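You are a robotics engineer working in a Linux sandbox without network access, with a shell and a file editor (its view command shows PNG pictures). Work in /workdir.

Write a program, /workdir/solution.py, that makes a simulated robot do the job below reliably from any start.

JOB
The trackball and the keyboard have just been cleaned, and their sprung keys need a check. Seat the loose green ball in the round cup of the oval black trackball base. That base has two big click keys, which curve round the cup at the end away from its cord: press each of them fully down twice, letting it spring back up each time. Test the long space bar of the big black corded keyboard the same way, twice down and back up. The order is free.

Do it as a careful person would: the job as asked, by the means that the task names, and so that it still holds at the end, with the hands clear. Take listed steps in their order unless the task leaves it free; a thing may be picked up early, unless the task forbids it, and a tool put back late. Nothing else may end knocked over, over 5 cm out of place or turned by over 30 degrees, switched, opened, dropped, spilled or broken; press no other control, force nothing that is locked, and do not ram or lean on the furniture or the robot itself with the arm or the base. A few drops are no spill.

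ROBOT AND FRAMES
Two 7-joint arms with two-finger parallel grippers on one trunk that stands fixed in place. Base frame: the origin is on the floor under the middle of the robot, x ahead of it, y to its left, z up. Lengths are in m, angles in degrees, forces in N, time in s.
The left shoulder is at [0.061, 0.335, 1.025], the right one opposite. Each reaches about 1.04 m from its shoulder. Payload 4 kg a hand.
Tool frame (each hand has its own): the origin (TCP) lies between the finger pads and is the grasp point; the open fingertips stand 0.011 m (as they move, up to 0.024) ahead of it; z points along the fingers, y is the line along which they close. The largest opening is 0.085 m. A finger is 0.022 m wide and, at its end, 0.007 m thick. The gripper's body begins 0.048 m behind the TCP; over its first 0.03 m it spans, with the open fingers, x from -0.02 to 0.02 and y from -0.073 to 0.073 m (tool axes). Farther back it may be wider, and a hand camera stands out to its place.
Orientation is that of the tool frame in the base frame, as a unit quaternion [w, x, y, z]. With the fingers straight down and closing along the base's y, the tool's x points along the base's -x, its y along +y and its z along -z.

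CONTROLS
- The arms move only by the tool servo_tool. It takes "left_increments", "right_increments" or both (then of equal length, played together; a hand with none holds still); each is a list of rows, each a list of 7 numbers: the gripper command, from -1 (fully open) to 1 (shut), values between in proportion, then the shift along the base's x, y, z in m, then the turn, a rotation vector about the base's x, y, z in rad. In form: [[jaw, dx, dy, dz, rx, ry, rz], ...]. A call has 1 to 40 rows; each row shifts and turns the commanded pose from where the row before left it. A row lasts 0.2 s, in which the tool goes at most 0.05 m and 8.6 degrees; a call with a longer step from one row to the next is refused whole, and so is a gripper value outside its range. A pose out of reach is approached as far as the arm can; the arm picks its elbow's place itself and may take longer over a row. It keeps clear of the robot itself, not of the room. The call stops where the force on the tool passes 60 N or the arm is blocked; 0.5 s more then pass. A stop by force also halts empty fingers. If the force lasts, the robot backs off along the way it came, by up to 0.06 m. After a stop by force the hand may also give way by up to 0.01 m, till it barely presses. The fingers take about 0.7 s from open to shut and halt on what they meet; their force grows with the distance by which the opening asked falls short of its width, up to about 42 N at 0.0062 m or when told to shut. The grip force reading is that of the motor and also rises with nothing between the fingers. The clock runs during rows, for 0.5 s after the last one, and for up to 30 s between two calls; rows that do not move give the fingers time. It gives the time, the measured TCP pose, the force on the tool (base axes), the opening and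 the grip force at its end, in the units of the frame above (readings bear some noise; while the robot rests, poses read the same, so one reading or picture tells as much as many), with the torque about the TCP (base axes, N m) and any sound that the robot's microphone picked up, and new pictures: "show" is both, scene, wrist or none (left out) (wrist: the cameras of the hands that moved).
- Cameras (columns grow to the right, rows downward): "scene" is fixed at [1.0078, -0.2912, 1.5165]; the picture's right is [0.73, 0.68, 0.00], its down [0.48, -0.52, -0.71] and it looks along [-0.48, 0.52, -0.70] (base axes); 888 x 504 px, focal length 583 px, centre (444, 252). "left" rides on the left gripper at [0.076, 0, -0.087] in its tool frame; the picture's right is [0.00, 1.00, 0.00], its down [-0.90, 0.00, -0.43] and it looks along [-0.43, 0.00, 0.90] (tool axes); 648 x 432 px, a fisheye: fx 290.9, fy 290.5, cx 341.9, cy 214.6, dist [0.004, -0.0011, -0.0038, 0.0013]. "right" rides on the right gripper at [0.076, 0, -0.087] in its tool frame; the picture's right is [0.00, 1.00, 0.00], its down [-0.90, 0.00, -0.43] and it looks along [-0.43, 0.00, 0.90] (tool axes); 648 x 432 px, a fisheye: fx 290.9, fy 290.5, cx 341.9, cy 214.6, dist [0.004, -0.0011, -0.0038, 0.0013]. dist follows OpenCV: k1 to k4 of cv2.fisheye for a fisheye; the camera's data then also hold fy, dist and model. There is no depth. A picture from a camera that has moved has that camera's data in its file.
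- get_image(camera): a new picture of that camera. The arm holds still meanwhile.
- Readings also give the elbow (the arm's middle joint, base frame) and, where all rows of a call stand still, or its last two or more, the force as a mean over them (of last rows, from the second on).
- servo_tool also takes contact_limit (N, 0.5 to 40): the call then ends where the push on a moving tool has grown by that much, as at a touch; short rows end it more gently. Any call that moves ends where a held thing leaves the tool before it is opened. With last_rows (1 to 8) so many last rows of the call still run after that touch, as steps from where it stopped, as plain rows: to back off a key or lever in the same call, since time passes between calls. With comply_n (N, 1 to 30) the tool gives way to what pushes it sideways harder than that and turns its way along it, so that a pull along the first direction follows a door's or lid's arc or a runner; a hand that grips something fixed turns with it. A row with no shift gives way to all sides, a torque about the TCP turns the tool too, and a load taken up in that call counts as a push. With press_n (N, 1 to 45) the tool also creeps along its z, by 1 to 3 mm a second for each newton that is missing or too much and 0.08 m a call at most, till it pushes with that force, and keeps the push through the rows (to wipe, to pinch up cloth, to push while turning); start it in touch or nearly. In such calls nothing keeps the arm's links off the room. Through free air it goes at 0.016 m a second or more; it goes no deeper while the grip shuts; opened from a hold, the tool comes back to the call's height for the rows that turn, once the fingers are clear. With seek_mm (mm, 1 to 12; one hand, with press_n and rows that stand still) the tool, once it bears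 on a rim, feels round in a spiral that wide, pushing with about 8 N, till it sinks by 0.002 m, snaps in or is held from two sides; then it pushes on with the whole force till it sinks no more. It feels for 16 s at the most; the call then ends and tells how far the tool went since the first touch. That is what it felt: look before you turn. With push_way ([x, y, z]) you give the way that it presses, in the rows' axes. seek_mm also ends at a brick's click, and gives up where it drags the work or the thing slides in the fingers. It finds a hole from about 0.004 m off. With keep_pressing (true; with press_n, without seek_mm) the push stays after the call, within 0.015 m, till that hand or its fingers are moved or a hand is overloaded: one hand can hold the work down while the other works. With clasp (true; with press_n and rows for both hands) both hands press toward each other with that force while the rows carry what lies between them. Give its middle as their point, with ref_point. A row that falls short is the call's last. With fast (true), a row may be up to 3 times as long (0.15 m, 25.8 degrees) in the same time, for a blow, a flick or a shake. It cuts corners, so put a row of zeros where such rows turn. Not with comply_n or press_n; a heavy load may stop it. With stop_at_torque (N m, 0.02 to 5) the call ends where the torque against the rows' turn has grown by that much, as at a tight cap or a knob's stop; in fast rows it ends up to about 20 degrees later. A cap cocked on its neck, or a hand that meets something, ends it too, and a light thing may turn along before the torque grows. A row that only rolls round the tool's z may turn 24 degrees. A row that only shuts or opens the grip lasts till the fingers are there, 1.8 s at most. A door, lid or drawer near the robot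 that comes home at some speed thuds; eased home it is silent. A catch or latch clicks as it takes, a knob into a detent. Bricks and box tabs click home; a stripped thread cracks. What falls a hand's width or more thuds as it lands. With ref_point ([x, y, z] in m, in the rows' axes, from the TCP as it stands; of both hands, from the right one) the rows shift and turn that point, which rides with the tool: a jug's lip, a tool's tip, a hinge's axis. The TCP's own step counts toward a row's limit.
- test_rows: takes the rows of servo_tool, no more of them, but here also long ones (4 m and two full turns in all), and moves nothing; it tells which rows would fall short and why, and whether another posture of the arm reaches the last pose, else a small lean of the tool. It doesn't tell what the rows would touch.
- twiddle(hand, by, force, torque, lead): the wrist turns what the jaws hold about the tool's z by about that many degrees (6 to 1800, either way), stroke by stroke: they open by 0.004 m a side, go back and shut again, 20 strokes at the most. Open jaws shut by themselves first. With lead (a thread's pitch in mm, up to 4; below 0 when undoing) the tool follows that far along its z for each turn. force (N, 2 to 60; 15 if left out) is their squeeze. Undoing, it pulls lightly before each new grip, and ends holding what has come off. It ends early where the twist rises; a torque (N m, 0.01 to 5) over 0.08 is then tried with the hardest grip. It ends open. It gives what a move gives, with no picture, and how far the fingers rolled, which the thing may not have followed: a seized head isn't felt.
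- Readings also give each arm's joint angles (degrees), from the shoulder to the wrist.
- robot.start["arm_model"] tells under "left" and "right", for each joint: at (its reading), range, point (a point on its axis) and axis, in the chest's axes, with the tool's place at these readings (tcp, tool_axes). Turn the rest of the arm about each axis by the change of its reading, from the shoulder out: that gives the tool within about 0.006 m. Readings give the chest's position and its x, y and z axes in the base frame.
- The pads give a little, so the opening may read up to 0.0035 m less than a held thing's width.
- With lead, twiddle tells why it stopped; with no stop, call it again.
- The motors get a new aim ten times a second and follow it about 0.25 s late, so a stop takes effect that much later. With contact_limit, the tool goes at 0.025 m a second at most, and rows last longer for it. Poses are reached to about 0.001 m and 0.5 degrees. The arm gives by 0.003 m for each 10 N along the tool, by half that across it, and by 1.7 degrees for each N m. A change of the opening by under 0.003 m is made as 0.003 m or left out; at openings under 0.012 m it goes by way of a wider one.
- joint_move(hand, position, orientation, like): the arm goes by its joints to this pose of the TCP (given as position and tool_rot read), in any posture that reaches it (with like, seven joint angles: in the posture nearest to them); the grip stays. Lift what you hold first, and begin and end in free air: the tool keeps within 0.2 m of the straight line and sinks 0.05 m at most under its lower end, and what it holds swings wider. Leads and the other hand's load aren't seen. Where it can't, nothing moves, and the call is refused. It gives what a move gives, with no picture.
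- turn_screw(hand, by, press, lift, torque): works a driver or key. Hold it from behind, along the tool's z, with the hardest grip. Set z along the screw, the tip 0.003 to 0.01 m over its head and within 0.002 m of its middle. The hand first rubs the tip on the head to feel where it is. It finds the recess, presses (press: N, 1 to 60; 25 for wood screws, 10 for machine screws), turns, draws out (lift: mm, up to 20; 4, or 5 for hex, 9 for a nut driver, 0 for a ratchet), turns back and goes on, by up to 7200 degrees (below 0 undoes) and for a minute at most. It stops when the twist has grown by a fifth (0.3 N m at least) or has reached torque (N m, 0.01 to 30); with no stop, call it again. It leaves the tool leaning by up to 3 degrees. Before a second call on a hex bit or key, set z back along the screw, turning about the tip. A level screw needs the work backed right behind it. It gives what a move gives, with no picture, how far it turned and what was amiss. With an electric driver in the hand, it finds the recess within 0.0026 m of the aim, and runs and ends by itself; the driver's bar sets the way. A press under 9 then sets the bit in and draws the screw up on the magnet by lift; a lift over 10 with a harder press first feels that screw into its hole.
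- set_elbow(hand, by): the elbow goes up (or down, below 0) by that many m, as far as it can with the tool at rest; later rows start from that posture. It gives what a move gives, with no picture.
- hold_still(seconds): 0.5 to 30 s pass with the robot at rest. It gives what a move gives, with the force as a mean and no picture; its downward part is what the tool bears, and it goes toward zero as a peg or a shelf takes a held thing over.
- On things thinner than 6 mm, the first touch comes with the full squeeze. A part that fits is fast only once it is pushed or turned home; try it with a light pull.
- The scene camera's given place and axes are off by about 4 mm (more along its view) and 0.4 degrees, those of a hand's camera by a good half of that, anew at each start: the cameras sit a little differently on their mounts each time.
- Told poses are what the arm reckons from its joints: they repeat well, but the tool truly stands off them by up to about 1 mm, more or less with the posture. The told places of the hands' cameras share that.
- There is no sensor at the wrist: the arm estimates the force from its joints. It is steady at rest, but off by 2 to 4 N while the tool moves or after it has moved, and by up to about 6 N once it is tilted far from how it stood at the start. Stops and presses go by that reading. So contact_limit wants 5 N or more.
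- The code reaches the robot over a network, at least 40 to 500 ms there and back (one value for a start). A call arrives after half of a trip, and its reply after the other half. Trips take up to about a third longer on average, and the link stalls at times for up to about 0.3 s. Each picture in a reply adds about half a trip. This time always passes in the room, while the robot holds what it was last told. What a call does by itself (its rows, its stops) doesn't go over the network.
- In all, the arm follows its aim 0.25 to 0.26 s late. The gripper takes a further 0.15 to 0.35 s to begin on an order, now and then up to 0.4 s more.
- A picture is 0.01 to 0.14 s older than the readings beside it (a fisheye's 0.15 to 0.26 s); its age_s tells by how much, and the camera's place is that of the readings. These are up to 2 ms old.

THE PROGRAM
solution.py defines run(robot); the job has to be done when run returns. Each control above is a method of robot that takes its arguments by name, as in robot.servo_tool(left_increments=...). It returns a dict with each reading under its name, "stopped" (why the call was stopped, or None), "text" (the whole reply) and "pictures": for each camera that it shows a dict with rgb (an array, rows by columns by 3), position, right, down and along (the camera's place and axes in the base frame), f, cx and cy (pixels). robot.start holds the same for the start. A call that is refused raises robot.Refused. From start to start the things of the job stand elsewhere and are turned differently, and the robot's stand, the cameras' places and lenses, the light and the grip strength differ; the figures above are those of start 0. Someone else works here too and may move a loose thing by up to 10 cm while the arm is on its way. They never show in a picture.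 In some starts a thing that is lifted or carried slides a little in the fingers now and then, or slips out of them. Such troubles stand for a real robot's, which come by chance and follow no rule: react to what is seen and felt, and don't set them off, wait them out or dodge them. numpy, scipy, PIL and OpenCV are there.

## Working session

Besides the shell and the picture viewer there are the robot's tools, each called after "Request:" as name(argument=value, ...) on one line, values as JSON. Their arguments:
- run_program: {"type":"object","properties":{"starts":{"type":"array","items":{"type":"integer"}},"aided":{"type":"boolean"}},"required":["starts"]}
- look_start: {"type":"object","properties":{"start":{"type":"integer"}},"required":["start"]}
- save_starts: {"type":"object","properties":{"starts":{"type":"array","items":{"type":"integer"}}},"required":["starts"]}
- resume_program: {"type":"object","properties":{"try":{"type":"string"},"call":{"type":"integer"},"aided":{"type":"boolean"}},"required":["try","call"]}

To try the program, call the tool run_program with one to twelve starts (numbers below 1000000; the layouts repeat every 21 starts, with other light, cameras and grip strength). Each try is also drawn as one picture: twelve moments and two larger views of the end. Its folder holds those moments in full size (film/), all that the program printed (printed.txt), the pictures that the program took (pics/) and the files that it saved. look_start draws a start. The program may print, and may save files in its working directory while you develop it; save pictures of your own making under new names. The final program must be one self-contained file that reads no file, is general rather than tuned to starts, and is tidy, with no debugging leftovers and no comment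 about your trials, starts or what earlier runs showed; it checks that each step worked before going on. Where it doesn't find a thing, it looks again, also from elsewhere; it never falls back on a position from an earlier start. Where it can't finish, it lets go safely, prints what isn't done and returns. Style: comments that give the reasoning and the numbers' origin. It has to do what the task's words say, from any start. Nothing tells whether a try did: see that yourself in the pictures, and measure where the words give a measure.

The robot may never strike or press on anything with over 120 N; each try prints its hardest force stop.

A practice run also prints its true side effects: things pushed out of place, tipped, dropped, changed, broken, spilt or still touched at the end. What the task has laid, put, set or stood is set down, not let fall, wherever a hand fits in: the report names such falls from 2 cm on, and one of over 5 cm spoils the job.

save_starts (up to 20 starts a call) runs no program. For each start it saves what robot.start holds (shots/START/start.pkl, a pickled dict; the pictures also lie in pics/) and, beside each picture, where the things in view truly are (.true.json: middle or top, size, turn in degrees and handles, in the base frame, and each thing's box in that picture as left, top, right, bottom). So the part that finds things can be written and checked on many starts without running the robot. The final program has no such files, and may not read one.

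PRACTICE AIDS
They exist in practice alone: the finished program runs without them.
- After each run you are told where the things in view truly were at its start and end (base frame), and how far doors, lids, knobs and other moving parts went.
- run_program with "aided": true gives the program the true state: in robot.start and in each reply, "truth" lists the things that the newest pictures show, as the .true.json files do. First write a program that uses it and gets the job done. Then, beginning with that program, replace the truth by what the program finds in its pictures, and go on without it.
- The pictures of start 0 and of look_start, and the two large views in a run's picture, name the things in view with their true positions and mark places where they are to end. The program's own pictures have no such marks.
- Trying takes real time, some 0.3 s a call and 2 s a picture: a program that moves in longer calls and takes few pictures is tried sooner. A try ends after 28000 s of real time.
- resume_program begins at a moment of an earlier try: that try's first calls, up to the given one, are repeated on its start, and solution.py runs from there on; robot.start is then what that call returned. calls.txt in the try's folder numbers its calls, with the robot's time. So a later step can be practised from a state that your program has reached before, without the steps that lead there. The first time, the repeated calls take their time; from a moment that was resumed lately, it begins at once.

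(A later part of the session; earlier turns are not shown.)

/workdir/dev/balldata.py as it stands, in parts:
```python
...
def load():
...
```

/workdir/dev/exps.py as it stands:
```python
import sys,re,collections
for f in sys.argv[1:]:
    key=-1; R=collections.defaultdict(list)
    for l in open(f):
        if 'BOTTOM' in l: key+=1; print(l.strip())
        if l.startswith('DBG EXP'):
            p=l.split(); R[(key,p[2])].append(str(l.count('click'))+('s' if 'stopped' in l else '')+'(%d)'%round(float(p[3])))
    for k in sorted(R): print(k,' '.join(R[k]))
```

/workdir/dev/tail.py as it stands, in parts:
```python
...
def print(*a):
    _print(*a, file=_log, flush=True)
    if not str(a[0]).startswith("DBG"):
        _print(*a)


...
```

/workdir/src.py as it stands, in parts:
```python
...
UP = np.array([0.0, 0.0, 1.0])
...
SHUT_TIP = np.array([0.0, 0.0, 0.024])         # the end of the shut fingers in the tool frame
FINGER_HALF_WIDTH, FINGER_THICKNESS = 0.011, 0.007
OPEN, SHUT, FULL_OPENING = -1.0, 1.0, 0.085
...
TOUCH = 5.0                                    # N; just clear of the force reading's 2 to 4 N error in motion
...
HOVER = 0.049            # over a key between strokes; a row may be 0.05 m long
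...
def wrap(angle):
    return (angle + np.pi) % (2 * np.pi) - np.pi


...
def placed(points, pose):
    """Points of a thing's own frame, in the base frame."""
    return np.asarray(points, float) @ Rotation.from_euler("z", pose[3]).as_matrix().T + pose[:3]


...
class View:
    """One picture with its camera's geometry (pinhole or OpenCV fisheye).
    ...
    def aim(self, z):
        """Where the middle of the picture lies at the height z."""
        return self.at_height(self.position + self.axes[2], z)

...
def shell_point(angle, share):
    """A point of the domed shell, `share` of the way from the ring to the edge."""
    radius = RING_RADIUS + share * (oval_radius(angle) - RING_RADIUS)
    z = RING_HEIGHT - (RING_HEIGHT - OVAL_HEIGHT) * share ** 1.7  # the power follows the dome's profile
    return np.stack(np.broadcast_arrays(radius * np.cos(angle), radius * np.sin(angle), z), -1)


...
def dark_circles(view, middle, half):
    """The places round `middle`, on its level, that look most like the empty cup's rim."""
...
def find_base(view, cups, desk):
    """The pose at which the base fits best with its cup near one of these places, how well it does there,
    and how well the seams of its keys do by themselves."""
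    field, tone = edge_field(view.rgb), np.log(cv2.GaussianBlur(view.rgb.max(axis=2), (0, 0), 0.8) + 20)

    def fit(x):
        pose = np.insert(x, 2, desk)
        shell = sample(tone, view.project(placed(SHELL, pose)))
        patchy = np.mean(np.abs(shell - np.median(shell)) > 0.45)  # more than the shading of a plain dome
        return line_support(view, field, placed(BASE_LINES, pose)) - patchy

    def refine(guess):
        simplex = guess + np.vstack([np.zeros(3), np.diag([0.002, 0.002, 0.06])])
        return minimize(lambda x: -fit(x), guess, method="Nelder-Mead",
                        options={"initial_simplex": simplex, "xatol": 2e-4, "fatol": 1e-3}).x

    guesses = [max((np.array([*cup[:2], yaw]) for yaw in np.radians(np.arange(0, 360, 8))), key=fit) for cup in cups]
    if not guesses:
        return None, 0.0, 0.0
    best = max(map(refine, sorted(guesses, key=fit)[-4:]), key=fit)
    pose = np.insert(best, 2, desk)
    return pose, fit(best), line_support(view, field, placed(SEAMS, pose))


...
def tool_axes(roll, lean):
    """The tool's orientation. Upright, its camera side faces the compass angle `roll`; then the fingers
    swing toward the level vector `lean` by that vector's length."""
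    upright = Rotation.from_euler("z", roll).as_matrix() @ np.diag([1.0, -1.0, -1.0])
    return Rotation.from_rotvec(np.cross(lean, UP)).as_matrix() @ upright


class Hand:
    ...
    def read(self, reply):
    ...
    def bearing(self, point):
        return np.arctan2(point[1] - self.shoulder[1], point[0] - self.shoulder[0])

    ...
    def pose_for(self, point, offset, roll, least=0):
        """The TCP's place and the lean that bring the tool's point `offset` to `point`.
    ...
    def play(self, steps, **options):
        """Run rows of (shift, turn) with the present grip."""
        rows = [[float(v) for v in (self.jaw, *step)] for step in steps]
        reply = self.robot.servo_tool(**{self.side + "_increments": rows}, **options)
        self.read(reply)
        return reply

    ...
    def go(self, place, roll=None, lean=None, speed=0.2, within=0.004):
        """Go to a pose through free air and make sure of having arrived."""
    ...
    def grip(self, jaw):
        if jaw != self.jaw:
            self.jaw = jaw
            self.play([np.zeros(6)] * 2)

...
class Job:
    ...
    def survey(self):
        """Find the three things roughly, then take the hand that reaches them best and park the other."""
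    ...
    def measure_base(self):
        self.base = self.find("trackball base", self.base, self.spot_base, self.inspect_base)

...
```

View /workdir/dev/a.png

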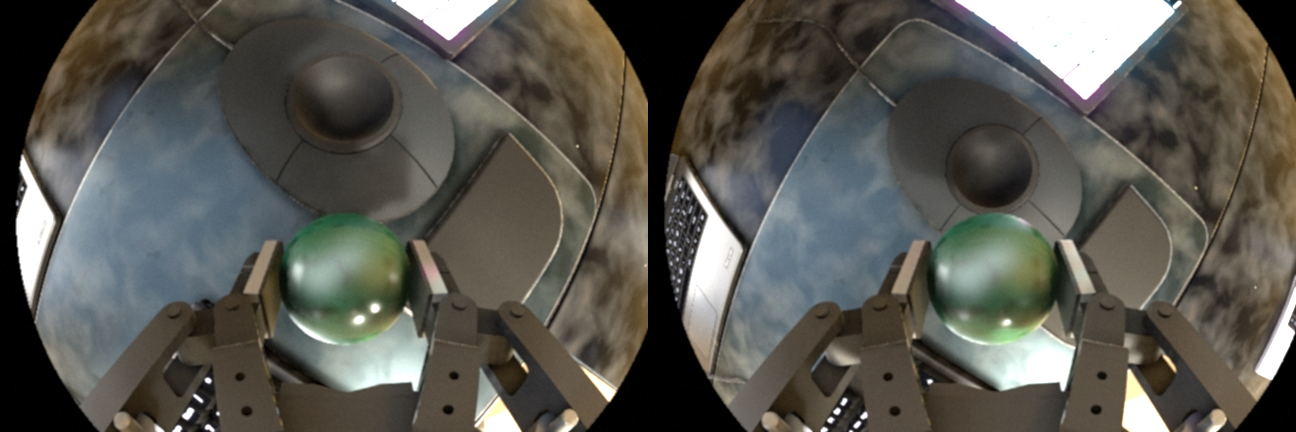

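```bash
cd /workdir && python3 - <<'EOF'
s=open('src.py').read()
old=s[s.index("    guesses = [max((np.array([*cup[:2], yaw])"):s.index("    pose = np.insert(best, 2, desk)")]
new='''    # The base is nearly the same either way round, so the best yaw of each half turn stays in the running.
    guesses = [max((np.array([*cup[:2], yaw]) for yaw in half), key=fit)
               for cup in cups for half in np.radians(np.arange(0, 360, 4)).reshape(2, -1)]
    if not guesses:
        return None, 0.0, 0.0
    best = max(map(refine, sorted(guesses, key=fit)[-8:]), key=fit)
'''
s=s.replace(old,new)
open('src.py','w').write(s)
EOF
cat > dev/t12.py <<'EOF'
import sys; sys.path.insert(0,'/workdir')
import src as S, cv2, pickle, numpy as np, glob, re, time
from multiprocessing import Pool
np.set_printoptions(precision=4,suppress=True,linewidth=200)
def one(d):
    out=[]
    L=open(d+'/log.txt').read().splitlines(); pics={k:p for k,c,p in pickle.load(open(d+'/pics.pkl','rb'))}
    n=None; err=np.zeros(6); ref=None; used=set()
    for l in L:
        m=re.match(r'DBG (\d+) get_image',l)
        if m: n=int(m.group(1))
        if l.startswith('DBG cal'): err=np.array(re.findall(r'\[([^]]*)\]',l)[1].split(),float)
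        if l.startswith('DBG base'):
            p=np.array(re.findall(r'\[([^]]*)\]',l)[0].split(),float)
            if ref is None: ref=p
            used.add(n)
    for n,p in pics.items():
        v=S.View(p,err); t=time.process_time()
        cup=np.array([*ref[:2],ref[2]+S.RIM_HEIGHT])
        if n in used:
            if n==max(pics) and 'seated' in ' '.join(L[-12:]): continue
            pose,fit,seams=S.find_base(v,S.dark_circles(v,cup,0.2),ref[2])
            out.append(('pos',d[-11:],n,round(fit,2),round(seams,2),None if pose is None else (round(1000*np.linalg.norm(pose[:2]-ref[:2]),1),round(np.degrees(S.wrap(pose[3]-ref[3])),1)),round(time.process_time()-t,1)))
        else:
            cups=S.dark_circles(v,v.aim(cup[2]),0.2); cups=[c for c in cups if np.linalg.norm(c[:2]-cup[:2])>0.03]
            pose,fit,seams=S.find_base(v,cups,ref[2])
            out.append(('neg',d[-11:],n,round(fit,2),round(seams,2),pose))
    return out
if __name__=='__main__':
    D=sorted(sum([glob.glob(f'/workdir/runs/{r}_start*') for r in sys.argv[1:]],[]))
    R=sum(Pool(4).map(one,D),[])
    P=[r for r in R if r[0]=='pos']; N=[r for r in R if r[0]=='neg']
    print(len(P),len(N))
    for r in sorted(P,key=lambda r:r[4])[:6]: print(r)
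    print('largest yaw err'); 
    for r in sorted([r for r in P if r[5]],key=lambda r:-abs(r[5][1]))[:5]: print(r)
    print('time',max(r[-1] for r in P))
    for r in sorted(N,key=lambda r:-r[3])[:6]: print(r)
    for r in sorted(N,key=lambda r:-r[4])[:6]: print(r)
EOF
nproc; time python3 dev/t12.py 017 018 2>&1 | sed 's/np.float64//g'
```

```text
2
57 120
('pos', '018_start25', 57, (0.23), (0.43), ((1.3), (1.4)), 0.9)
('pos', '018_start24', 23, (0.25), (0.47), ((0.4), (0.0)), 1.1)
('pos', '018_start25', 53, (0.23), (0.48), ((0.8), (0.2)), 0.9)
('pos', '018_start21', 53, (0.24), (0.5), ((1.1), (-0.1)), 0.9)
('pos', '018_start24', 53, (0.28), (0.5), ((0.8), (0.8)), 1.0)
('pos', '017_start18', 54, (0.28), (0.51), ((0.8), (2.5)), 1.0)
largest yaw err
('pos', '017_start18', 54, (0.28), (0.51), ((0.8), (2.5)), 1.0)
('pos', '018_start23', 33, (0.26), (0.56), ((0.8), (-2.3)), 0.9)
('pos', '017_start13', 32, (0.31), (0.66), ((0.6), (-2.2)), 1.0)
('pos', '017_start13', 54, (0.32), (0.6), ((1.1), (-2.2)), 1.0)
('pos', '018_start14', 57, (0.23), (0.54), ((1.3), (-1.9)), 0.9)
time 1.1
('neg', '017_start11', 11, (0.21), (0.24), array([0.3583, 0.5925, 0.7633, 0.0246]))
('neg', '018_start22', 11, (0.18), (0.27), array([0.3224, 0.6112, 0.7635, 4.4795]))
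('neg', '018_start23', 11, (0.16), (0.2), array([0.4363, 0.5966, 0.7639, 0.0186]))
('neg', '017_start13', 11, (0.15), (0.2), array([0.4031, 0.626 , 0.7638, 4.1733]))
('neg', '017_start20', 11, (0.15), (0.16), array([0.3359, 0.4825, 0.7641, 0.3323]))
('neg', '018_start15', 11, (0.15), (0.18), array([0.3793, 0.6088, 0.764 , 0.2568]))
('neg', '017_start20', 8, (0.13), (0.38), array([0.6828, 0.2253, 0.7641, 1.1235]))
('neg', '018_start27', 45, (0.06), (0.38), array([ 0.5869, -0.2904,  0.7635,  0.1681]))
('neg', '017_start20', 5, (0.05), (0.37), array([0.6142, 0.3488, 0.7641, 0.537 ]))
('neg', '018_start17', 8, (0.1), (0.36), array([0.5564, 0.4081, 0.7637, 2.4531]))
('neg', '018_start21', 8, (0.07), (0.36), array([0.5563, 0.4082, 0.7632, 2.465 ]))
('neg', '018_start23', 8, (0.11), (0.36), array([0.6126, 0.4204, 0.7639, 2.4636]))
real	1m32.441s
user	2m50.503s
sys	0m1.243s
```

```bash
cd /workdir && for r in 010 011 012 013 014; do for d in runs/${r}_start*; do echo == $d; python3 dev/exps.py $d/log.txt 2>/dev/null | cut -c1-150 | head -24; done; done; sed -n 1,80p dev/exp1.py | cut -c1-190
```

```text
== runs/010_start2
DBG BOTTOM -0.002150532030399499
DBG BOTTOM -0.00413866013095332
(0, 'H') 1(-6) 1(-4) 2(-5) 1(-9) 1(-6) 1(-7) 1(-7) 1(-6) 2(-7)
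(0, 'K') 1(-2) 1(-3) 1(-2) 1(-1) 2(-3) 1(-2) 1(-1) 2(-2) 1(-3)
(0, 'L') 1(-2) 1(-2) 1(-1) 3(-2) 3(-2) 1(-2) 1(-2) 1(-4) 1(-4)
(0, 'M') 1(-2) 4(-3) 2(-2) 1(-2) 1(-2) 1(-2) 1(-2) 1(-1) 1(-4)
(0, 'N') 2(-5) 1(-9) 1(-6) 2(-6) 1(-6) 1(-6) 1(-7) 1(-5) 1(-5)
(0, 'O') 1(-7) 1(-6) 1(-8) 1(-5) 4(-5) 1(-7) 1(-6) 2(-5) 1(-8)
(1, 'H') 1(-2) 1(-4) 1(-4) 1(-2) 1(-4) 1(-4) 1(-4) 1(-4) 1(-4)
(1, 'K') 2(1) 1(-2) 1(-2) 1(0) 1(1) 1(1) 1(-2) 1(1) 1(0)
(1, 'L') 1(1) 1(-1) 1(-4) 2(0) 2(-2) 1(1) 2(-2) 1(-2) 1(-4)
(1, 'M') 2(-2) 2(-2) 1(-2) 3(-2) 1(-1) 1(-2) 3(0) 3(-1) 1(1)
(1, 'N') 1(-4) 1(-4) 1(-10) 1(-4) 1(-11) 1(-2) 1(-4) 1(-4) 2(-4)
(1, 'O') 1(-4) 1(-4) 1(-5) 1(-5) 2(-5) 1(-7) 1(-5) 1(-4) 1(-3)
== runs/010_start4
DBG BOTTOM -0.0032901077895746145
DBG BOTTOM -0.003920414203545164
(0, 'H') 1(-6) 1(-7) 2(-8) 1(-7) 1(-6) 1(-7) 1(-6) 1(-6) 2(-6)
(0, 'K') 1(-2) 1(-1) 1(-3) 1(-2) 1(-2) 1(-2) 1(-2) 1(-1) 1(-2)
(0, 'L') 1(-3) 1(-2) 1(-3) 2(-1) 1(-1) 1(-2) 2(-1) 1(-2) 1(-3)
(0, 'M') 1(-2) 1(-1) 1(-2) 1(-1) 1(-3) 1(-1) 1(-2) 4(-2) 1(-3)
(0, 'N') 1(-7) 1(-7) 1(-6) 1(-6) 1(-7) 1(-7) 1(-8) 1(-7) 1(-7)
(0, 'O') 1(-6) 1(-7) 1(-7) 1(-6) 1(-6) 1(-7) 1(-7) 1(-6) 1(-4)
(1, 'H') 1(-5) 1(-4) 1(-5) 1(-6) 1(-6) 1(-7) 1(-8) 1(-7) 1(-6)
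(1, 'K') 1(-3) 2(-2) 1(-2) 1(-2) 1(-2) 2(-3) 1(-1) 1(-2) 1(0)
(1, 'L') 1(-2) 1(-2) 2(-2) 1(-1) 2(-2) 2(-3) 1(-3) 1(-2) 2(-2)
(1, 'M') 1(-2) 1(-2) 1(0) 2(-2) 2(-2) 1(-2) 1(-1) 1(-2) 1(-3)
(1, 'N') 1(-6) 1(-7) 1(-5) 1(-5) 1(-6) 1(-6) 1(-7) 1(-8) 1(-7)
(1, 'O') 1(-6) 1(-6) 1(-6) 2(-6) 1(-7) 1(-6) 1(-7) 1(-8) 1(-7)
== runs/011_start2
DBG BOTTOM -2.7 [115.  33. 125.] 0.3 0.0521
DBG BOTTOM -3.5 [115.  31. 123.] 0.55 0.0523
DBG BOTTOM -3.7 [143.  29. 137.] 0.7 0.0547
DBG BOTTOM -4.1 [ 217.   41. -155.] 0.3 0.0403
DBG BOTTOM -3.4 [ 245.   46. -121.] 0.3 0.0347
(0, 'K') 1(-2) 1(-2) 1(-3) 1(-2) 1(-3) 1(-2) 1(-4)
(0, 'N') 1(-8) 1(-6) 1(-4) 1(-9) 1(-5) 1(-6) 1(-8)
(0, 'P') 1(-2) 1(-4) 2(-4) 4(-3) 3(-4) 4(-4) 3(-4)
(0, 'Q') 2(-6) 1(-9) 1(-9) 1(-7) 3(-6) 2(-6) 1(-7)
(1, 'K') 1(-4) 2(-2) 1(-1) 1(-3) 1(-1) 1(-2) 1(-5)
(1, 'N') 1(-4) 1(-9) 1(-8) 1(-6) 1(-6) 1(-7) 1(-6)
(1, 'P') 3(-4) 2(-3) 1(-4) 4(-5) 2(-4) 2(-3) 2(-5)
(1, 'Q') 2(-8) 2(-7) 1(-6) 3(-7) 2(-5) 1(-6) 2(-6)
(2, 'K') 1(-1) 1(-2) 1(-1) 1(0) 1(-2) 1(-1) 1(-1)
(2, 'N') 1(-9) 1(-7) 1(-6) 1(-6) 1(-6) 1(-7) 1(-6)
(2, 'P') 2(-4) 1(-3) 2(-3) 2(-3) 2(-3) 1(-4) 1(-4)
(2, 'Q') 1(-7) 2(-8) 2(-6) 2(-7) 2(-6) 1(-7) 1(-6)
(3, 'K') 1(-4) 1(1) 1(0) 1(-1) 1(1) 1(-3) 1(-3)
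(3, 'N') 1(-5) 2(-1) 1(-3) 1(-5) 1(-4) 1(-4) 3(-4)
(3, 'P') 1(-3) 1(-2) 1(-3) 1(-2) 2(-2) 1(-3) 1(-2)
(3, 'Q') 1(-7) 1(-4) 1(-3) 1(-4) 1(-11) 1(-7) 1(-6)
(4, 'K') 1(0) 1(1) 1(-3) 1(2) 1(-2) 1(-2) 1(1)
(4, 'N') 1(-4) 1(0) 1(-5) 1(-3) 1(-8) 1(-5) 2(-6)
(4, 'P') 2(3) 3(0) 1(2) 1(-1) 1(2) 3(2) 1(-2)
== runs/012_start2
DBG BOTTOM -1.8 [140.  31. 139.] 0.5 0.0577
DBG BOTTOM -4.6 [ 220.   42. -150.] 0.5 0.0463
(0, 'K15') 1(-2) 1(-3) 2(-2) 1(-1) 2(-3) 4(-4) 1(-3) 2(-3) 2(-4) 4(-5) 4(-5) 2(-5)
(0, 'K30') 3(-2) 3(-2) 1(-2) 2(-2) 1(-2) 3(-2) 4(-3) 4(-2) 4(-3) 1(-4) 4(-4) 4(-4)
(0, 'N15') 4(-6) 3(-6) 2(-7) 4(-6) 3(-6) 1(-5) 1(-7) 2(-7) 2(-7) 2(-7) 2(-6) 3(-9)
(0, 'N30') 4(-7) 4(-8) 4(-6) 4(-7) 4(-6) 4(-6) 2(-7) 2(-7) 1(-7) 2(-7) 2(-6) 2(-6)
(0, 'S25') 1(-1) 1(-2) 2(-2) 3(-2) 5(-5) 1(-3) 5(-3) 4(-2) 1(-3) 1(-4) 4(-3) 4(-5)
(1, 'K15') 1(-1) 1(-2) 2(1) 1(0) 1(0) 1(-6) 1(0) 1(-2) 1(-1) 1(-4) 1(-1) 1(1)
(1, 'K30') 1(-2) 1(-2) 1(-2) 1(-3) 1(-3) 1(-3) 1(-2) 1(-1) 1(-2) 1(-3) 1(-2) 1(-2)
(1, 'N15') 1(-7) 1(-7) 1(-6) 1(-5) 1(-4) 1(-4) 1(-5) 1(-6) 1(-6) 2(-2) 1(-4) 1(-5)
(1, 'N30') 2(-8) 1(-6) 3(-6) 1(-6) 1(-6) 1(-5) 1(-8) 1(-5) 1(-6) 1(-10) 1(-8) 1(-6)
(1, 'S25') 1(0) 1(-4) 1(-1) 1(0) 1(1) 2(-2) 1(0) 1(0) 1(-2) 1(0) 1(-3) 2(-1)
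== runs/012_start4
DBG BOTTOM -3.0 [140.  19. 133.] 0.5 0.0442
DBG BOTTOM -4.3 [ 220.   29. -151.] 0.5 0.046
(0, 'K15') 1(-2) 1(-1) 4(-1) 1(-2) 4(-2) 2(-2) 1(-2) 1(-2) 1(-3) 1(-3) 2(-3) 1(-2)
(0, 'K30') 4(-1) 4(-1) 4(-2) 1(-2) 2(0) 4(-2) 2(-1) 4(-3) 1(-2) 4(-2) 4(-3) 1(-4)
(0, 'N15') 1(-9) 4(-6) 1(-8) 1(-8) 1(-8) 1(-8) 4(-8) 4(-9) 4(-7) 3(-7) 1(-8) 1(-9)
(0, 'N30') 1(-7) 4(-8) 3(-8) 4(-8) 4(-7) 1(-8) 2(-9) 4(-8) 2(-7) 1(-8) 4(-7) 4(-7)
(0, 'S25') 1(-2) 1(-2) 1(-2) 1(-2) 1(-2) 1(-1) 1(-3) 1(-3) 4(-3) 2(-3) 4(-4) 3(-3)
(1, 'K15') 1(0) 3(-2) 1(2) 1(-3) 1(-2) 2(-3) 1(-3) 1(-3) 1(-3) 3(-3) 1(-3) 2(-3)
(1, 'K30') 1(-2) 2(-3) 1(-4) 1(-3) 1(-3) 1(-4) 1(-3) 1(-4) 1(-3) 1(-4) 1(-3) 1(-4)
(1, 'N15') 1(-5) 1(-9) 1(-8) 1(-7) 1(-8) 1(-9) 1(-8) 1(-8) 1(-8) 1(-7) 1(-8) 1(-8)
(1, 'N30') 1(-6) 1(-10) 1(-9) 1(-8) 1(-6) 1(-8) 3(-6) 1(-7) 1(-3) 1(-7) 1(-7) 1(-8)
(1, 'S25') 1(0) 1(-2) 1(-3) 1(-4) 1(-3) 1(-4) 1(-3) 3(-3) 1(-3) 1(-4) 1(-3) 3(-3)
== runs/013_start2
DBG BOTTOM -2.2 [140.  31. 139.] 0.5 0.0577
DBG BOTTOM -3.9 [ 220.   42. -149.] 0.5 0.0459
(0, 'a') 1(0) 1(0) 1(0) 1(0) 1(0) 1(0) 1(0) 1(0) 1(0) 1(0) 1(0) 1(0) 1(0) 1(0) 1(0) 1(0)
(0, 'b') 1(0) 1(0) 1(0) 1(0) 1(0) 1(0) 1(0) 2(0) 1(0) 1(0) 1(0) 1(0) 1(0) 1(0) 1(0) 1(0)
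(0, 'c') 1(0) 1(0) 2(0) 1(0) 2(0) 1(0) 1(0) 1(0) 1(0) 1(0) 1(0) 1(0) 1(0) 1(0) 1(0) 1(0)
(0, 'd') 1(0) 1(0) 1(0) 1(0) 2(0) 1(0) 1(0) 1(0) 2(0) 1(0) 2(0) 1(0) 1(0) 1(0) 1(0) 1(0)
(0, 'e') 4(0) 2(0) 1(0) 1(0) 1(0) 2(0) 1(0) 1(0) 1(0) 1(0) 1(0) 1(0) 1(0) 1(0) 1(0) 2(0)
(1, 'a') 1(0) 1(0) 1(0) 1(0) 1(0) 1(0) 1(0) 1(0) 2(0) 2(0) 1(0) 1(0) 2(0) 2(0) 2(0) 1(0)
(1, 'b') 1(0) 1(0) 1(0) 1(0) 2(0) 2(0) 3(0) 4(0) 1(0) 1(0) 3(0) 1(0) 2(0) 2(0) 2(0) 1(0)
(1, 'c') 1(0) 1(0) 1(0) 1(0) 2(0) 2(0) 1(0) 3(0) 1(0) 1(0) 2(0) 2(0) 1(0) 1(0) 2(0) 1(0)
(1, 'd') 1(0) 1(0) 1(0) 1(0) 2(0) 1(0) 1(0) 1(0) 1(0) 3(0) 3(0) 2(0) 1(0) 1(0) 2(0) 2(0)
(1, 'e') 1(0) 1(0) 2(0) 1(0) 1(0) 1(0) 1(0) 1(0) 2(0) 1(0) 2(0) 1(0) 1(0) 1(0) 1(0) 1(0)
== runs/013_start4
DBG BOTTOM -2.9 [140.  18. 133.] 0.5 0.0442
DBG BOTTOM -3.8 [ 220.   28. -151.] 0.5 0.0461
(0, 'a') 1(0) 1(0) 1(0) 1(0) 1(0) 1(0) 1(0) 1(0) 1(0) 1(0) 1(0) 1(0) 1(0) 1(0) 1(0) 1(0)
(0, 'b') 1(0) 2(0) 1(0) 1(0) 1(0) 1(0) 2(0) 1(0) 1(0) 1(0) 1(0) 1(0) 1(0) 2(0) 1(0) 1(0)
(0, 'c') 1(0) 1(0) 1(0) 1(0) 1(0) 1(0) 1(0) 2(0) 1(0) 1(0) 1(0) 1(0) 1(0) 1(0) 1(0) 1(0)
(0, 'd') 1(0) 2(0) 3(0) 1(0) 2(0) 1(0) 1(0) 1(0) 1(0) 1(0) 1(0) 2(0) 1(0) 1(0) 1(0) 1(0)
(0, 'e') 1(0) 1(0) 2(0) 1(0) 1(0) 1(0) 1(0) 1(0) 1(0) 1(0) 1(0) 1(0) 1(0) 1(0) 1(0) 2(0)
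(1, 'a') 1(0) 2(0) 1(0) 1(0) 1(0) 1(0) 2(0) 1(0) 1(0) 1(0) 1(0) 1(0) 1(0) 2(0) 1(0) 1(0)
(1, 'b') 1(0) 3(0) 2(0) 3(0) 2(0) 2(0) 2(0) 3(0) 1(0) 3(0) 1(0) 3(0) 1(0) 1(0) 2(0) 2(0)
(1, 'c') 1(0) 2(0) 1(0) 1(0) 1(0) 1(0) 1(0) 1(0) 1(0) 1(0) 1(0) 1(0) 1(0) 1(0) 1(0) 2(0)
(1, 'd') 1(0) 1(0) 1(0) 2(0) 2(0) 1(0) 2(0) 1(0) 1(0) 1(0) 2(0) 1(0) 1(0) 1(0) 1(0) 2(0)
(1, 'e') 2(0) 2(0) 2(0) 2(0) 1(0) 2(0) 1(0) 1(0) 1(0) 1(0) 1(0) 1(0) 2(0) 2(0) 1(0) 1(0)
== runs/014_start2
DBG BOTTOM -1.3 [140.  31. 139.] 0.5 0.0577
DBG BOTTOM -3.9 [ 220.   42. -149.] 0.5 0.046
(0, 'a') 1(0) 1(0) 1(0) 1(0) 1(0) 1(0) 1(0) 1(0) 1(0) 1(0)
(0, 'b') 1(0) 1(0) 1(0) 1(0) 1(0) 1(0) 1(0) 2(0) 1(0) 1(0)
(0, 'c') 1(0) 1(0) 1(0) 1(0) 2(0) 1(0) 1(0) 1(0) 1(0) 1(0)
(0, 'd') 1(0) 1(0) 2(0) 1(0) 1(0) 1(0) 2(0) 1(0) 1(0) 1(0)
(1, 'a') 1(0)
(1, 'b') 1(0)
(1, 'c') 1(0)
== runs/014_start4
DBG BOTTOM -2.6 [140.  18. 133.] 0.5 0.0443
DBG BOTTOM -3.6 [ 220.   28. -151.] 0.5 0.0462
(0, 'a') 1(0) 1(0) 1(0) 1(0) 1(0) 1(0) 1(0) 1(0) 1(0) 1(0)
(0, 'b') 2(0) 2(0) 1(0) 1(0) 1(0) 2(0) 1(0) 1(0) 2(0) 1(0)
(0, 'c') 1(0) 2(0) 1(0) 1(0) 1(0) 1(0) 1(0) 1(0) 1(0) 1(0)
(0, 'd') 2(0) 1(0) 2(0) 2(0) 1(0) 2(0) 1(0) 1(0) 2(0) 1(0)
(1, 'a') 1(0) 1(0) 2(0) 1(0) 1(0) 1(0) 1(0) 1(0) 1(0) 1(0) 1(0) 1(0) 1(0) 1(0) 1(0) 1(0) 1(0) 1(0) 1(0) 1(0) 1(0) 1(0)
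(1, 'b') 1(0) 1(0) 1(0) 1(0) 1(0) 2(0) 2(0) 1(0) 1(0) 2(0) 1(0) 2(0) 2(0) 1(0) 1(0) 1(0) 1(0) 2(0) 2(0) 1(0) 2(0) 1(0)
(1, 'c') 1(0) 1(0) 1(0) 1(0) 1(0) 1(0) 1(0) 1(0) 1(0) 1(0) 1(0) 1(0) 1(0) 1(0) 1(0) 1(0) 1(0) 1(0) 1(0) 1(0) 1(0) 1(0)
(1, 'd') 1(0) 1(0) 1(0) 1(0) 2(0) 1(0) 1(0) 1(0) 1(0) 1(0) 3(0) 1(0) 1(0) 2(0) 1(0) 2(0) 1(0) 1(0) 1(0) 2(0) 1(0) 1(0)


def dome_height(pts, base):
    q = seen_from(base, pts)
    r, a = np.hypot(q[:, 0], q[:, 1]), np.arctan2(q[:, 1], q[:, 0])
    share = np.clip((r - RING_RADIUS) / (oval_radius(a) - RING_RADIUS), 0, 1)
    return q[:, 2] - shell_point(a, share)[:, 2]


def exp_click(self):
    hand = self.hand
    self.measure_base()
    hand.grip(SHUT)
    for angle, share in ((140, 0.5), (220, 0.5)):
        angle = np.radians(angle)
        spot = placed(shell_point(angle, share), self.base)
        roll = hand.bearing(spot)
        top, lean = hand.pose_for(spot, [0, 0, SHUT_TIP], roll, least=15)
        tip = np.array([[x, y, SHUT_TIP] for x in np.linspace(-.011, .011, 9) for y in (-.007, 0, .007)]) @ tool_axes(roll, lean).T + top
        h = dome_height(tip, self.base)
        top = top - h.min() * UP
        q = seen_from(self.base, tip[h.argmin()])
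        hand.go(top + 0.04 * UP, roll, lean)
        hand.go(top + 0.008 * UP, roll, lean, speed=0.08, within=0.002)
        hand.play([[0, 0, -0.002, 0, 0, 0]] * 10, contact_limit=6)
        bottom = np.array([*top[:2], hand.position[2]])
        print("DBG BOTTOM", round(1000 * (bottom[2] - top[2]), 1), np.degrees([angle, np.linalg.norm(lean), np.arctan2(q[1], q[0])]).round(), share, np.hypot(*q[:2]).round(4))
        hand.play([[0, 0, 0.02, 0, 0, 0]])
        def row(d):
            return [0, 0, d, 0, 0, 0]

        def cup(r):
            return np.array([t["handles"][0] for t in r["truth"] if t["name"] == "left click key"][0]) * [1, 1, 0]
        r = hand.play([row(0)])
        bottom = bottom - cup(r) + (cup(r) - cup0 if angle > 3 else 0)
        cup0 = cup(r)
        out = UP * np.cos(0.45) + heading(self.base[3] + angle) * np.sin(0.45)
        for style in "abcd" * (10 if angle < 3 else 22):
            hand.go(bottom + cup(r) + 0.006 * UP, roll, lean, speed=0.15, within=0.002)
            if style == "a":
                r = hand.play([row(-0.0008)] * 30 + [row(0.049)], contact_limit=5, last_rows=1)
            elif style == "b":
                r = hand.play([row(-0.0008)] * 30 + [[*0.049 * out, 0, 0, 0]], contact_limit=5, last_rows=1)
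            elif style == "c":
                r = hand.play([row(-0.0008)] * 30 + [row(0.09)], contact_limit=5, last_rows=1, fast=True)
            elif style == "d":
                r = hand.play([row(-0.0008)] * 30 + [[*0.025 * out, 0, 0, 0]], contact_limit=5, last_rows=1)
            print("DBG EXP", style, 0, r.get("heard"), (r["stopped"] or "")[:20])
        hand.rise_to(top[2] + 0.04)


Job.test_click_keys = exp_click
Job.seat_ball = lambda self: None


def exp_press(self, top, roll, lean, travel):
    hand = self.hand
    hand.go(top + 0.04 * UP, roll, lean)
    for _ in range(2):
        hand.go(top + 0.012 * UP, roll, lean, speed=0.08, within=0.0015)
        r = hand.play([[0, 0, -0.002, 0, 0, 0]] * 14, contact_limit=TOUCH)
        z = hand.position[2]
        r2 = hand.play([[0, 0, 0.03, 0, 0, 0]])
        print("DBG SPACE", z, r.get("heard"), r2.get("heard"))
    return z


Job.press_twice = exp_press
```

```bash
cd /workdir && cat > dev/exp_head.py <<'EOF'


# ---- experiment harness
def _truth(r, name, key):
    return [t for t in r["truth"] if t["name"] == name][0][key]


def _n(r):
    return (r.get("heard") or "").count("click")


def row(d):
    return [0, 0, d, 0, 0, 0]


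def exp_setup(robot):
    job = Job(robot)
    job.survey()
    job.desk = 0.764
    job.measure_base()
    job.hand.grip(SHUT)
    return job


def exp_aim(job, angle, share=0.5, least=15, turn=0.0, lean_vec=None):
    """Go over the key; gives the TCP place where a 5 N touch stops, roll, lean."""
    hand = job.hand
    spot = placed(shell_point(np.radians(angle), share), job.base)
    roll = hand.bearing(spot) + turn
    top, lean = hand.pose_for(spot, SHUT_TIP, roll, least=least)
    if lean_vec is not None:
        lean = lean_vec
        top = spot - tool_axes(roll, lean) @ SHUT_TIP
    top += FINGER_HALF_WIDTH * np.sin(np.linalg.norm(lean)) * UP
    hand.go(top + HOVER * UP, roll, lean)
    hand.go(top + 0.012 * UP, speed=0.05, within=0.002)
    hand.play([row(-0.0008)] * 37 + [row(HOVER), row(0), row(0)], contact_limit=TOUCH, last_rows=3)
    return np.array([*top[:2], hand.position[2] - HOVER]), roll, lean

EOF
cat > dev/exp2.py <<'EOF'

def run(robot):
    job = exp_setup(robot)
    hand = job.hand
    for angle in (140, 220):
        for rep in range(3):
            if rep:
                job.measure_base()
            low, roll, lean = exp_aim(job, angle)
            for style in "abcd" * 4:
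                step, depth, lift = {"a": (0.0008, 0.001, [0.049]), "b": (0.003, 0.001, [0.049]),
                                     "c": (0.0008, 0.001, [0.002] * 6), "d": (0.0008, 0.004, [0.049])}[style]
                hand.go(low + 0.008 * UP, roll, lean, speed=0.1, within=0.002)
                d = hand.position[2] - low[2] + depth
                n = int(round(d / step))
                r1 = hand.play([row(-d / n)] * n)
                z1, f1 = hand.position[2] - low[2], r1[hand.side + "_force"][2]
                k1 = max(t.get("now", 0) for t in r1["truth"] if "click key" in t["name"])
                r2 = robot.hold_still(seconds=2)
                r3 = hand.play([row(x) for x in lift] + [row(0)])
                print("DBG EXP", angle, style, _n(r1), _n(r2), _n(r3), round(1000 * z1, 1), f1, k1)
            hand.go(low + 0.05 * UP)
EOF
cat src.py dev/exp_head.py dev/exp2.py dev/tail.py > solution.py
```

```text
(no output)
```

Request:
run_program(starts=[35], aided=true)

```text
start 35: the program ran to its end; ended at 936 s after 478 calls; force stops 0; side effects: none; picture: runs/019_start35/film.png
truly, at the start (base frame, m): trackball ball middle [0.382, 0.447, 0.791], turned -129.0 degrees; trackball cup top [0.923, 0.172, 0.775], turned -45.0 degrees; right click key middle [0.913, 0.127, 0.783], slid to -0.0 (shut 0.0, open 0.001); left click key middle [0.877, 0.173, 0.783], slid to -0.0 (shut 0.0, open 0.001); space key middle [0.522, 0.43, 0.788], slid to -0.0 (shut 0.0, open 0.004); alt key middle [0.473, 0.482, 0.788], slid to -0.0 (shut 0.0, open 0.004); letter c key middle [0.508, 0.473, 0.789], slid to -0.0 (shut 0.0, open 0.004); letter v key middle [0.521, 0.459, 0.789], slid to -0.0 (shut 0.0, open 0.004); letter x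 key middle [0.495, 0.487, 0.789], slid to -0.0 (shut 0.0, open 0.004); letter b key middle [0.535, 0.445, 0.789], slid to -0.0 (shut 0.0, open 0.004); letter z key middle [0.482, 0.5, 0.789], slid to -0.0 (shut 0.0, open 0.004); letter f key middle [0.529, 0.479, 0.79], slid to -0.0 (shut 0.0, open 0.004); system key middle [0.457, 0.499, 0.788], slid to -0.0 (shut 0.0, open 0.004); letter d key middle [0.516, 0.493, 0.79], slid to -0.0 (shut 0.0, open 0.004); letter n key middle [0.548, 0.431, 0.789], slid to -0.0 (shut 0.0, open 0.004); letter g key middle [0.542, 0.465, 0.79], slid to -0.0 (shut 0.0, open 0.004)
truly, at the end (base frame, m): trackball ball middle [0.383, 0.446, 0.791], turned -129.0 degrees; trackball cup top [0.93, 0.17, 0.775], turned -47.0 degrees; right click key middle [0.918, 0.125, 0.783], slid to -0.0 (shut 0.0, open 0.001); left click key middle [0.884, 0.172, 0.783], slid to -0.0 (shut 0.0, open 0.001); space key middle [0.523, 0.43, 0.788], slid to -0.0 (shut 0.0, open 0.004); trackball base middle [0.941, 0.178, 0.78], turned -54.0 degrees; row seven pad one middle [0.992, 0.075, 0.778], slid to -0.0 (shut 0.0, open 0.002); wrist rest middle [0.814, 0.083, 0.769], turned -52.0 degrees; row six pad one middle [1.015, 0.092, 0.778], slid to -0.0 (shut 0.0, open 0.002); row seven pad two middle [1.006, 0.056, 0.778], slid to -0.0 (shut 0.0, open 0.002); row six pad two middle [1.029, 0.072, 0.778], slid to -0.0 (shut 0.0, open 0.002); row five pad one middle [1.038, 0.108, 0.778], slid to -0.0 (shut 0.0, open 0.002); row seven pad three middle [1.021, 0.036, 0.778], slid to -0.0 (shut 0.0, open 0.002); row five pad two middle [1.052, 0.089, 0.778], slid to -0.0 (shut 0.0, open 0.002); row six pad three middle [1.043, 0.052, 0.778], slid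 to -0.0 (shut 0.0, open 0.002); row four pad one middle [1.061, 0.125, 0.778], slid to -0.0 (shut 0.0, open 0.002)
truly, parts that move: right click key slides from 0 (shut) to 1 (open) mm: -0 at the start, -0 to 1.2 on the way, -0 at the end; left click key slides from 0 (shut) to 1 (open) mm: -0 at the start, -0 to 1.2 on the way, -0 at the end; space key slides from 0 (shut) to 4 (open) mm: -0 at the start, -0 to -0 on the way, -0 at the end; alt key slides from 0 (shut) to 4 (open) mm: -0 at the start, -0 to -0 on the way, -0 at the end; letter c key slides from 0 (shut) to 4 (open) mm: -0 at the start, -0 to -0 on the way, -0 at the end; letter v key slides from 0 (shut) to 4 (open) mm: -0 at the start, -0 to -0 on the way, -0 at the end; letter x key slides from 0 (shut) to 4 (open) mm: -0 at the start, -0 to -0 on the way, -0 at the end; letter b key slides from 0 (shut) to 4 (open) mm: -0 at the start, -0 to -0 on the way, -0 at the end
```

```bash
cd /workdir && d=$(ls -d runs/* | tail -1); grep "DBG EXP" $d/log.txt | awk '{k=$3" "$4; a[k]=a[k]" "$5$6$7"("$8","$9")"} END{for(k in a) print k, a[k]}' | sort; grep "DBG EXP" $d/log.txt | awk '{print $10}' | sort | uniq -c
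```

```text
140 a  101(0.7,2.7) 101(0.5,1.3) 102(0.1,2.5) 100(0.0,2.5) 100(1.1,4.1) 101(0.5,3.6) 100(-0.5,2.2) 101(-0.3,4.3) 100(1.8,4.9) 100(1.3,4.3) 101(1.8,2.6) 200(1.3,4.2)
140 b  200(0.0,2.8) 100(0.7,1.4) 101(0.2,2.0) 102(0.2,0.5) 101(1.2,3.5) 101(0.9,1.9) 100(0.2,0.5) 100(-0.4,1.2) 300(1.9,3.0) 201(1.5,2.7) 100(1.4,3.6) 300(1.0,1.9)
140 c  101(0.9,3.3) 101(0.2,3.8) 101(0.3,3.9) 101(0.3,3.3) 101(0.9,2.0) 101(0.5,2.4) 101(0.0,2.1) 101(-0.7,1.5) 101(1.9,4.7) 101(1.6,3.7) 101(1.7,3.5) 301(1.2,2.1)
140 d  100(0.7,6.8) 101(0.5,6.5) 200(0.2,5.1) 200(0.1,4.9) 101(0.6,7.2) 100(-0.3,6.0) 101(-0.4,5.7) 100(-0.8,5.3) 100(1.6,8.4) 100(1.5,6.5) 200(1.1,7.9) 200(0.9,6.9)
220 a  100(1.0,3.9) 100(0.9,2.4) 100(1.0,2.1) 100(0.7,4.4) 100(0.1,3.9) 101(0.7,2.1) 100(0.5,3.3) 100(0.3,2.1) 100(0.0,3.1) 100(0.0,2.6) 100(-0.3,1.8) 100(-0.4,2.5)
220 b  100(1.4,2.3) 200(1.2,3.7) 100(0.8,3.0) 100(1.1,3.0) 100(0.5,4.1) 100(0.5,2.7) 100(0.5,3.1) 100(0.4,1.8) 100(0.2,3.1) 100(0.2,1.3) 101(0.0,2.9) 201(-0.2,4.0)
220 c  200(1.2,3.8) 101(1.1,3.1) 101(1.0,4.0) 100(1.2,2.8) 101(0.2,2.6) 100(0.6,2.8) 100(0.6,2.8) 100(0.4,3.4) 100(0.2,2.7) 100(-0.3,2.7) 100(0.2,3.1) 100(0.2,3.2)
220 d  100(0.5,5.8) 100(0.6,6.1) 100(0.4,7.0) 100(0.4,4.9) 100(-0.1,6.0) 100(-0.5,6.2) 100(-0.2,6.6) 100(-0.3,6.6) 100(-0.5,5.1) 100(-0.4,3.2) 100(-0.4,5.5) 100(-0.9,5.0)
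      1 0.0011
     95 0.0012
```

```bash
cd /workdir && cat > dev/exp2.py <<'EOF'

def run(robot):
    job = exp_setup(robot)
    hand = job.hand
    for angle in (140,):
        low, roll, lean = exp_aim(job, angle)
        for step in (0.0003, 0.001):
            hand.go(low + 0.004 * UP, roll, lean, speed=0.1, within=0.002)
            n = int(round(0.005 / step))
            for k, d in enumerate([-step] * n + [step] * n):
                r = hand.play([row(d)])
                k1 = max(t.get("now", 0) for t in r["truth"] if "click key" in t["name"])
                print("DBG EXP", d, _n(r), (1000 * (hand.position - low)).round(1), r[hand.side + "_force"], k1, r[hand.side + "_joint angles"])
        hand.go(low + 0.05 * UP)
    print("DBG", r["text"])
    print("DBG", [t for t in r["truth"] if "click key" in t["name"] or "base" in t["name"]])
EOF
cat src.py dev/exp_head.py dev/exp2.py dev/tail.py > solution.py
```

```text
(no output)
```

Request:
run_program(starts=[35], aided=true)

```text
start 35: the program ran to its end; ended at 67 s after 56 calls; force stops 0; side effects: none; picture: runs/020_start35/film.png
truly, at the start (base frame, m): trackball ball middle [0.382, 0.447, 0.791], turned -129.0 degrees; trackball cup top [0.923, 0.172, 0.775], turned -45.0 degrees; right click key middle [0.913, 0.127, 0.783], slid to -0.0 (shut 0.0, open 0.001); left click key middle [0.877, 0.173, 0.783], slid to -0.0 (shut 0.0, open 0.001); space key middle [0.522, 0.43, 0.788], slid to -0.0 (shut 0.0, open 0.004); alt key middle [0.473, 0.482, 0.788], slid to -0.0 (shut 0.0, open 0.004); letter c key middle [0.508, 0.473, 0.789], slid to -0.0 (shut 0.0, open 0.004); letter v key middle [0.521, 0.459, 0.789], slid to -0.0 (shut 0.0, open 0.004); letter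 x key middle [0.495, 0.487, 0.789], slid to -0.0 (shut 0.0, open 0.004); letter b key middle [0.535, 0.445, 0.789], slid to -0.0 (shut 0.0, open 0.004); letter z key middle [0.482, 0.5, 0.789], slid to -0.0 (shut 0.0, open 0.004); letter f key middle [0.529, 0.479, 0.79], slid to -0.0 (shut 0.0, open 0.004); system key middle [0.457, 0.499, 0.788], slid to -0.0 (shut 0.0, open 0.004); letter d key middle [0.516, 0.493, 0.79], slid to -0.0 (shut 0.0, open 0.004); letter n key middle [0.548, 0.431, 0.789], slid to -0.0 (shut 0.0, open 0.004); letter g key middle [0.542, 0.465, 0.79], slid to -0.0 (shut 0.0, open 0.004)
truly, at the end (base frame, m): trackball ball middle [0.382, 0.447, 0.791], turned -129.0 degrees; trackball cup top [0.923, 0.172, 0.775], turned -45.0 degrees; right click key middle [0.913, 0.126, 0.783], slid to -0.0 (shut 0.0, open 0.001); left click key middle [0.877, 0.173, 0.783], slid to -0.0 (shut 0.0, open 0.001); space key middle [0.522, 0.43, 0.788], slid to -0.0 (shut 0.0, open 0.004); trackball base middle [0.933, 0.18, 0.78], turned -52.0 degrees; wrist rest middle [0.813, 0.083, 0.769], turned -52.0 degrees; keypad minus key middle [0.776, 0.274, 0.792], slid to -0.0 (shut 0.0, open 0.004); keypad plus key middle [0.755, 0.254, 0.791], slid to -0.0 (shut 0.0, open 0.004); volume dial middle [0.79, 0.298, 0.795], turned to -0.0 degrees (shut -120.0, open 120.0); keypad enter key middle [0.728, 0.228, 0.788], slid to -0.0 (shut 0.0, open 0.004); keypad star key middle [0.763, 0.288, 0.792], slid to -0.0 (shut 0.0, open 0.004); keypad nine key middle [0.749, 0.274, 0.791], slid to -0.0 (shut 0.0, open 0.004); keypad six key middle [0.735, 0.261, 0.79], slid to -0.0 (shut 0.0, open 0.004); keypad three key middle [0.721, 0.248, 0.789], slid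 to -0.0 (shut 0.0, open 0.004); keypad dot key middle [0.708, 0.235, 0.788], slid to -0.0 (shut 0.0, open 0.004)
truly, parts that move: right click key slides from 0 (shut) to 1 (open) mm: -0 at the start, -0 to -0 on the way, -0 at the end; left click key slides from 0 (shut) to 1 (open) mm: -0 at the start, -0 to 1.2 on the way, -0 at the end; space key slides from 0 (shut) to 4 (open) mm: -0 at the start, -0 to -0 on the way, -0 at the end; alt key slides from 0 (shut) to 4 (open) mm: -0 at the start, -0 to -0 on the way, -0 at the end; letter c key slides from 0 (shut) to 4 (open) mm: -0 at the start, -0 to -0 on the way, -0 at the end; letter v key slides from 0 (shut) to 4 (open) mm: -0 at the start, -0 to -0 on the way, -0 at the end; letter x key slides from 0 (shut) to 4 (open) mm: -0 at the start, -0 to -0 on the way, -0 at the end; letter b key slides from 0 (shut) to 4 (open) mm: -0 at the start, -0 to -0 on the way, -0 at the end
```

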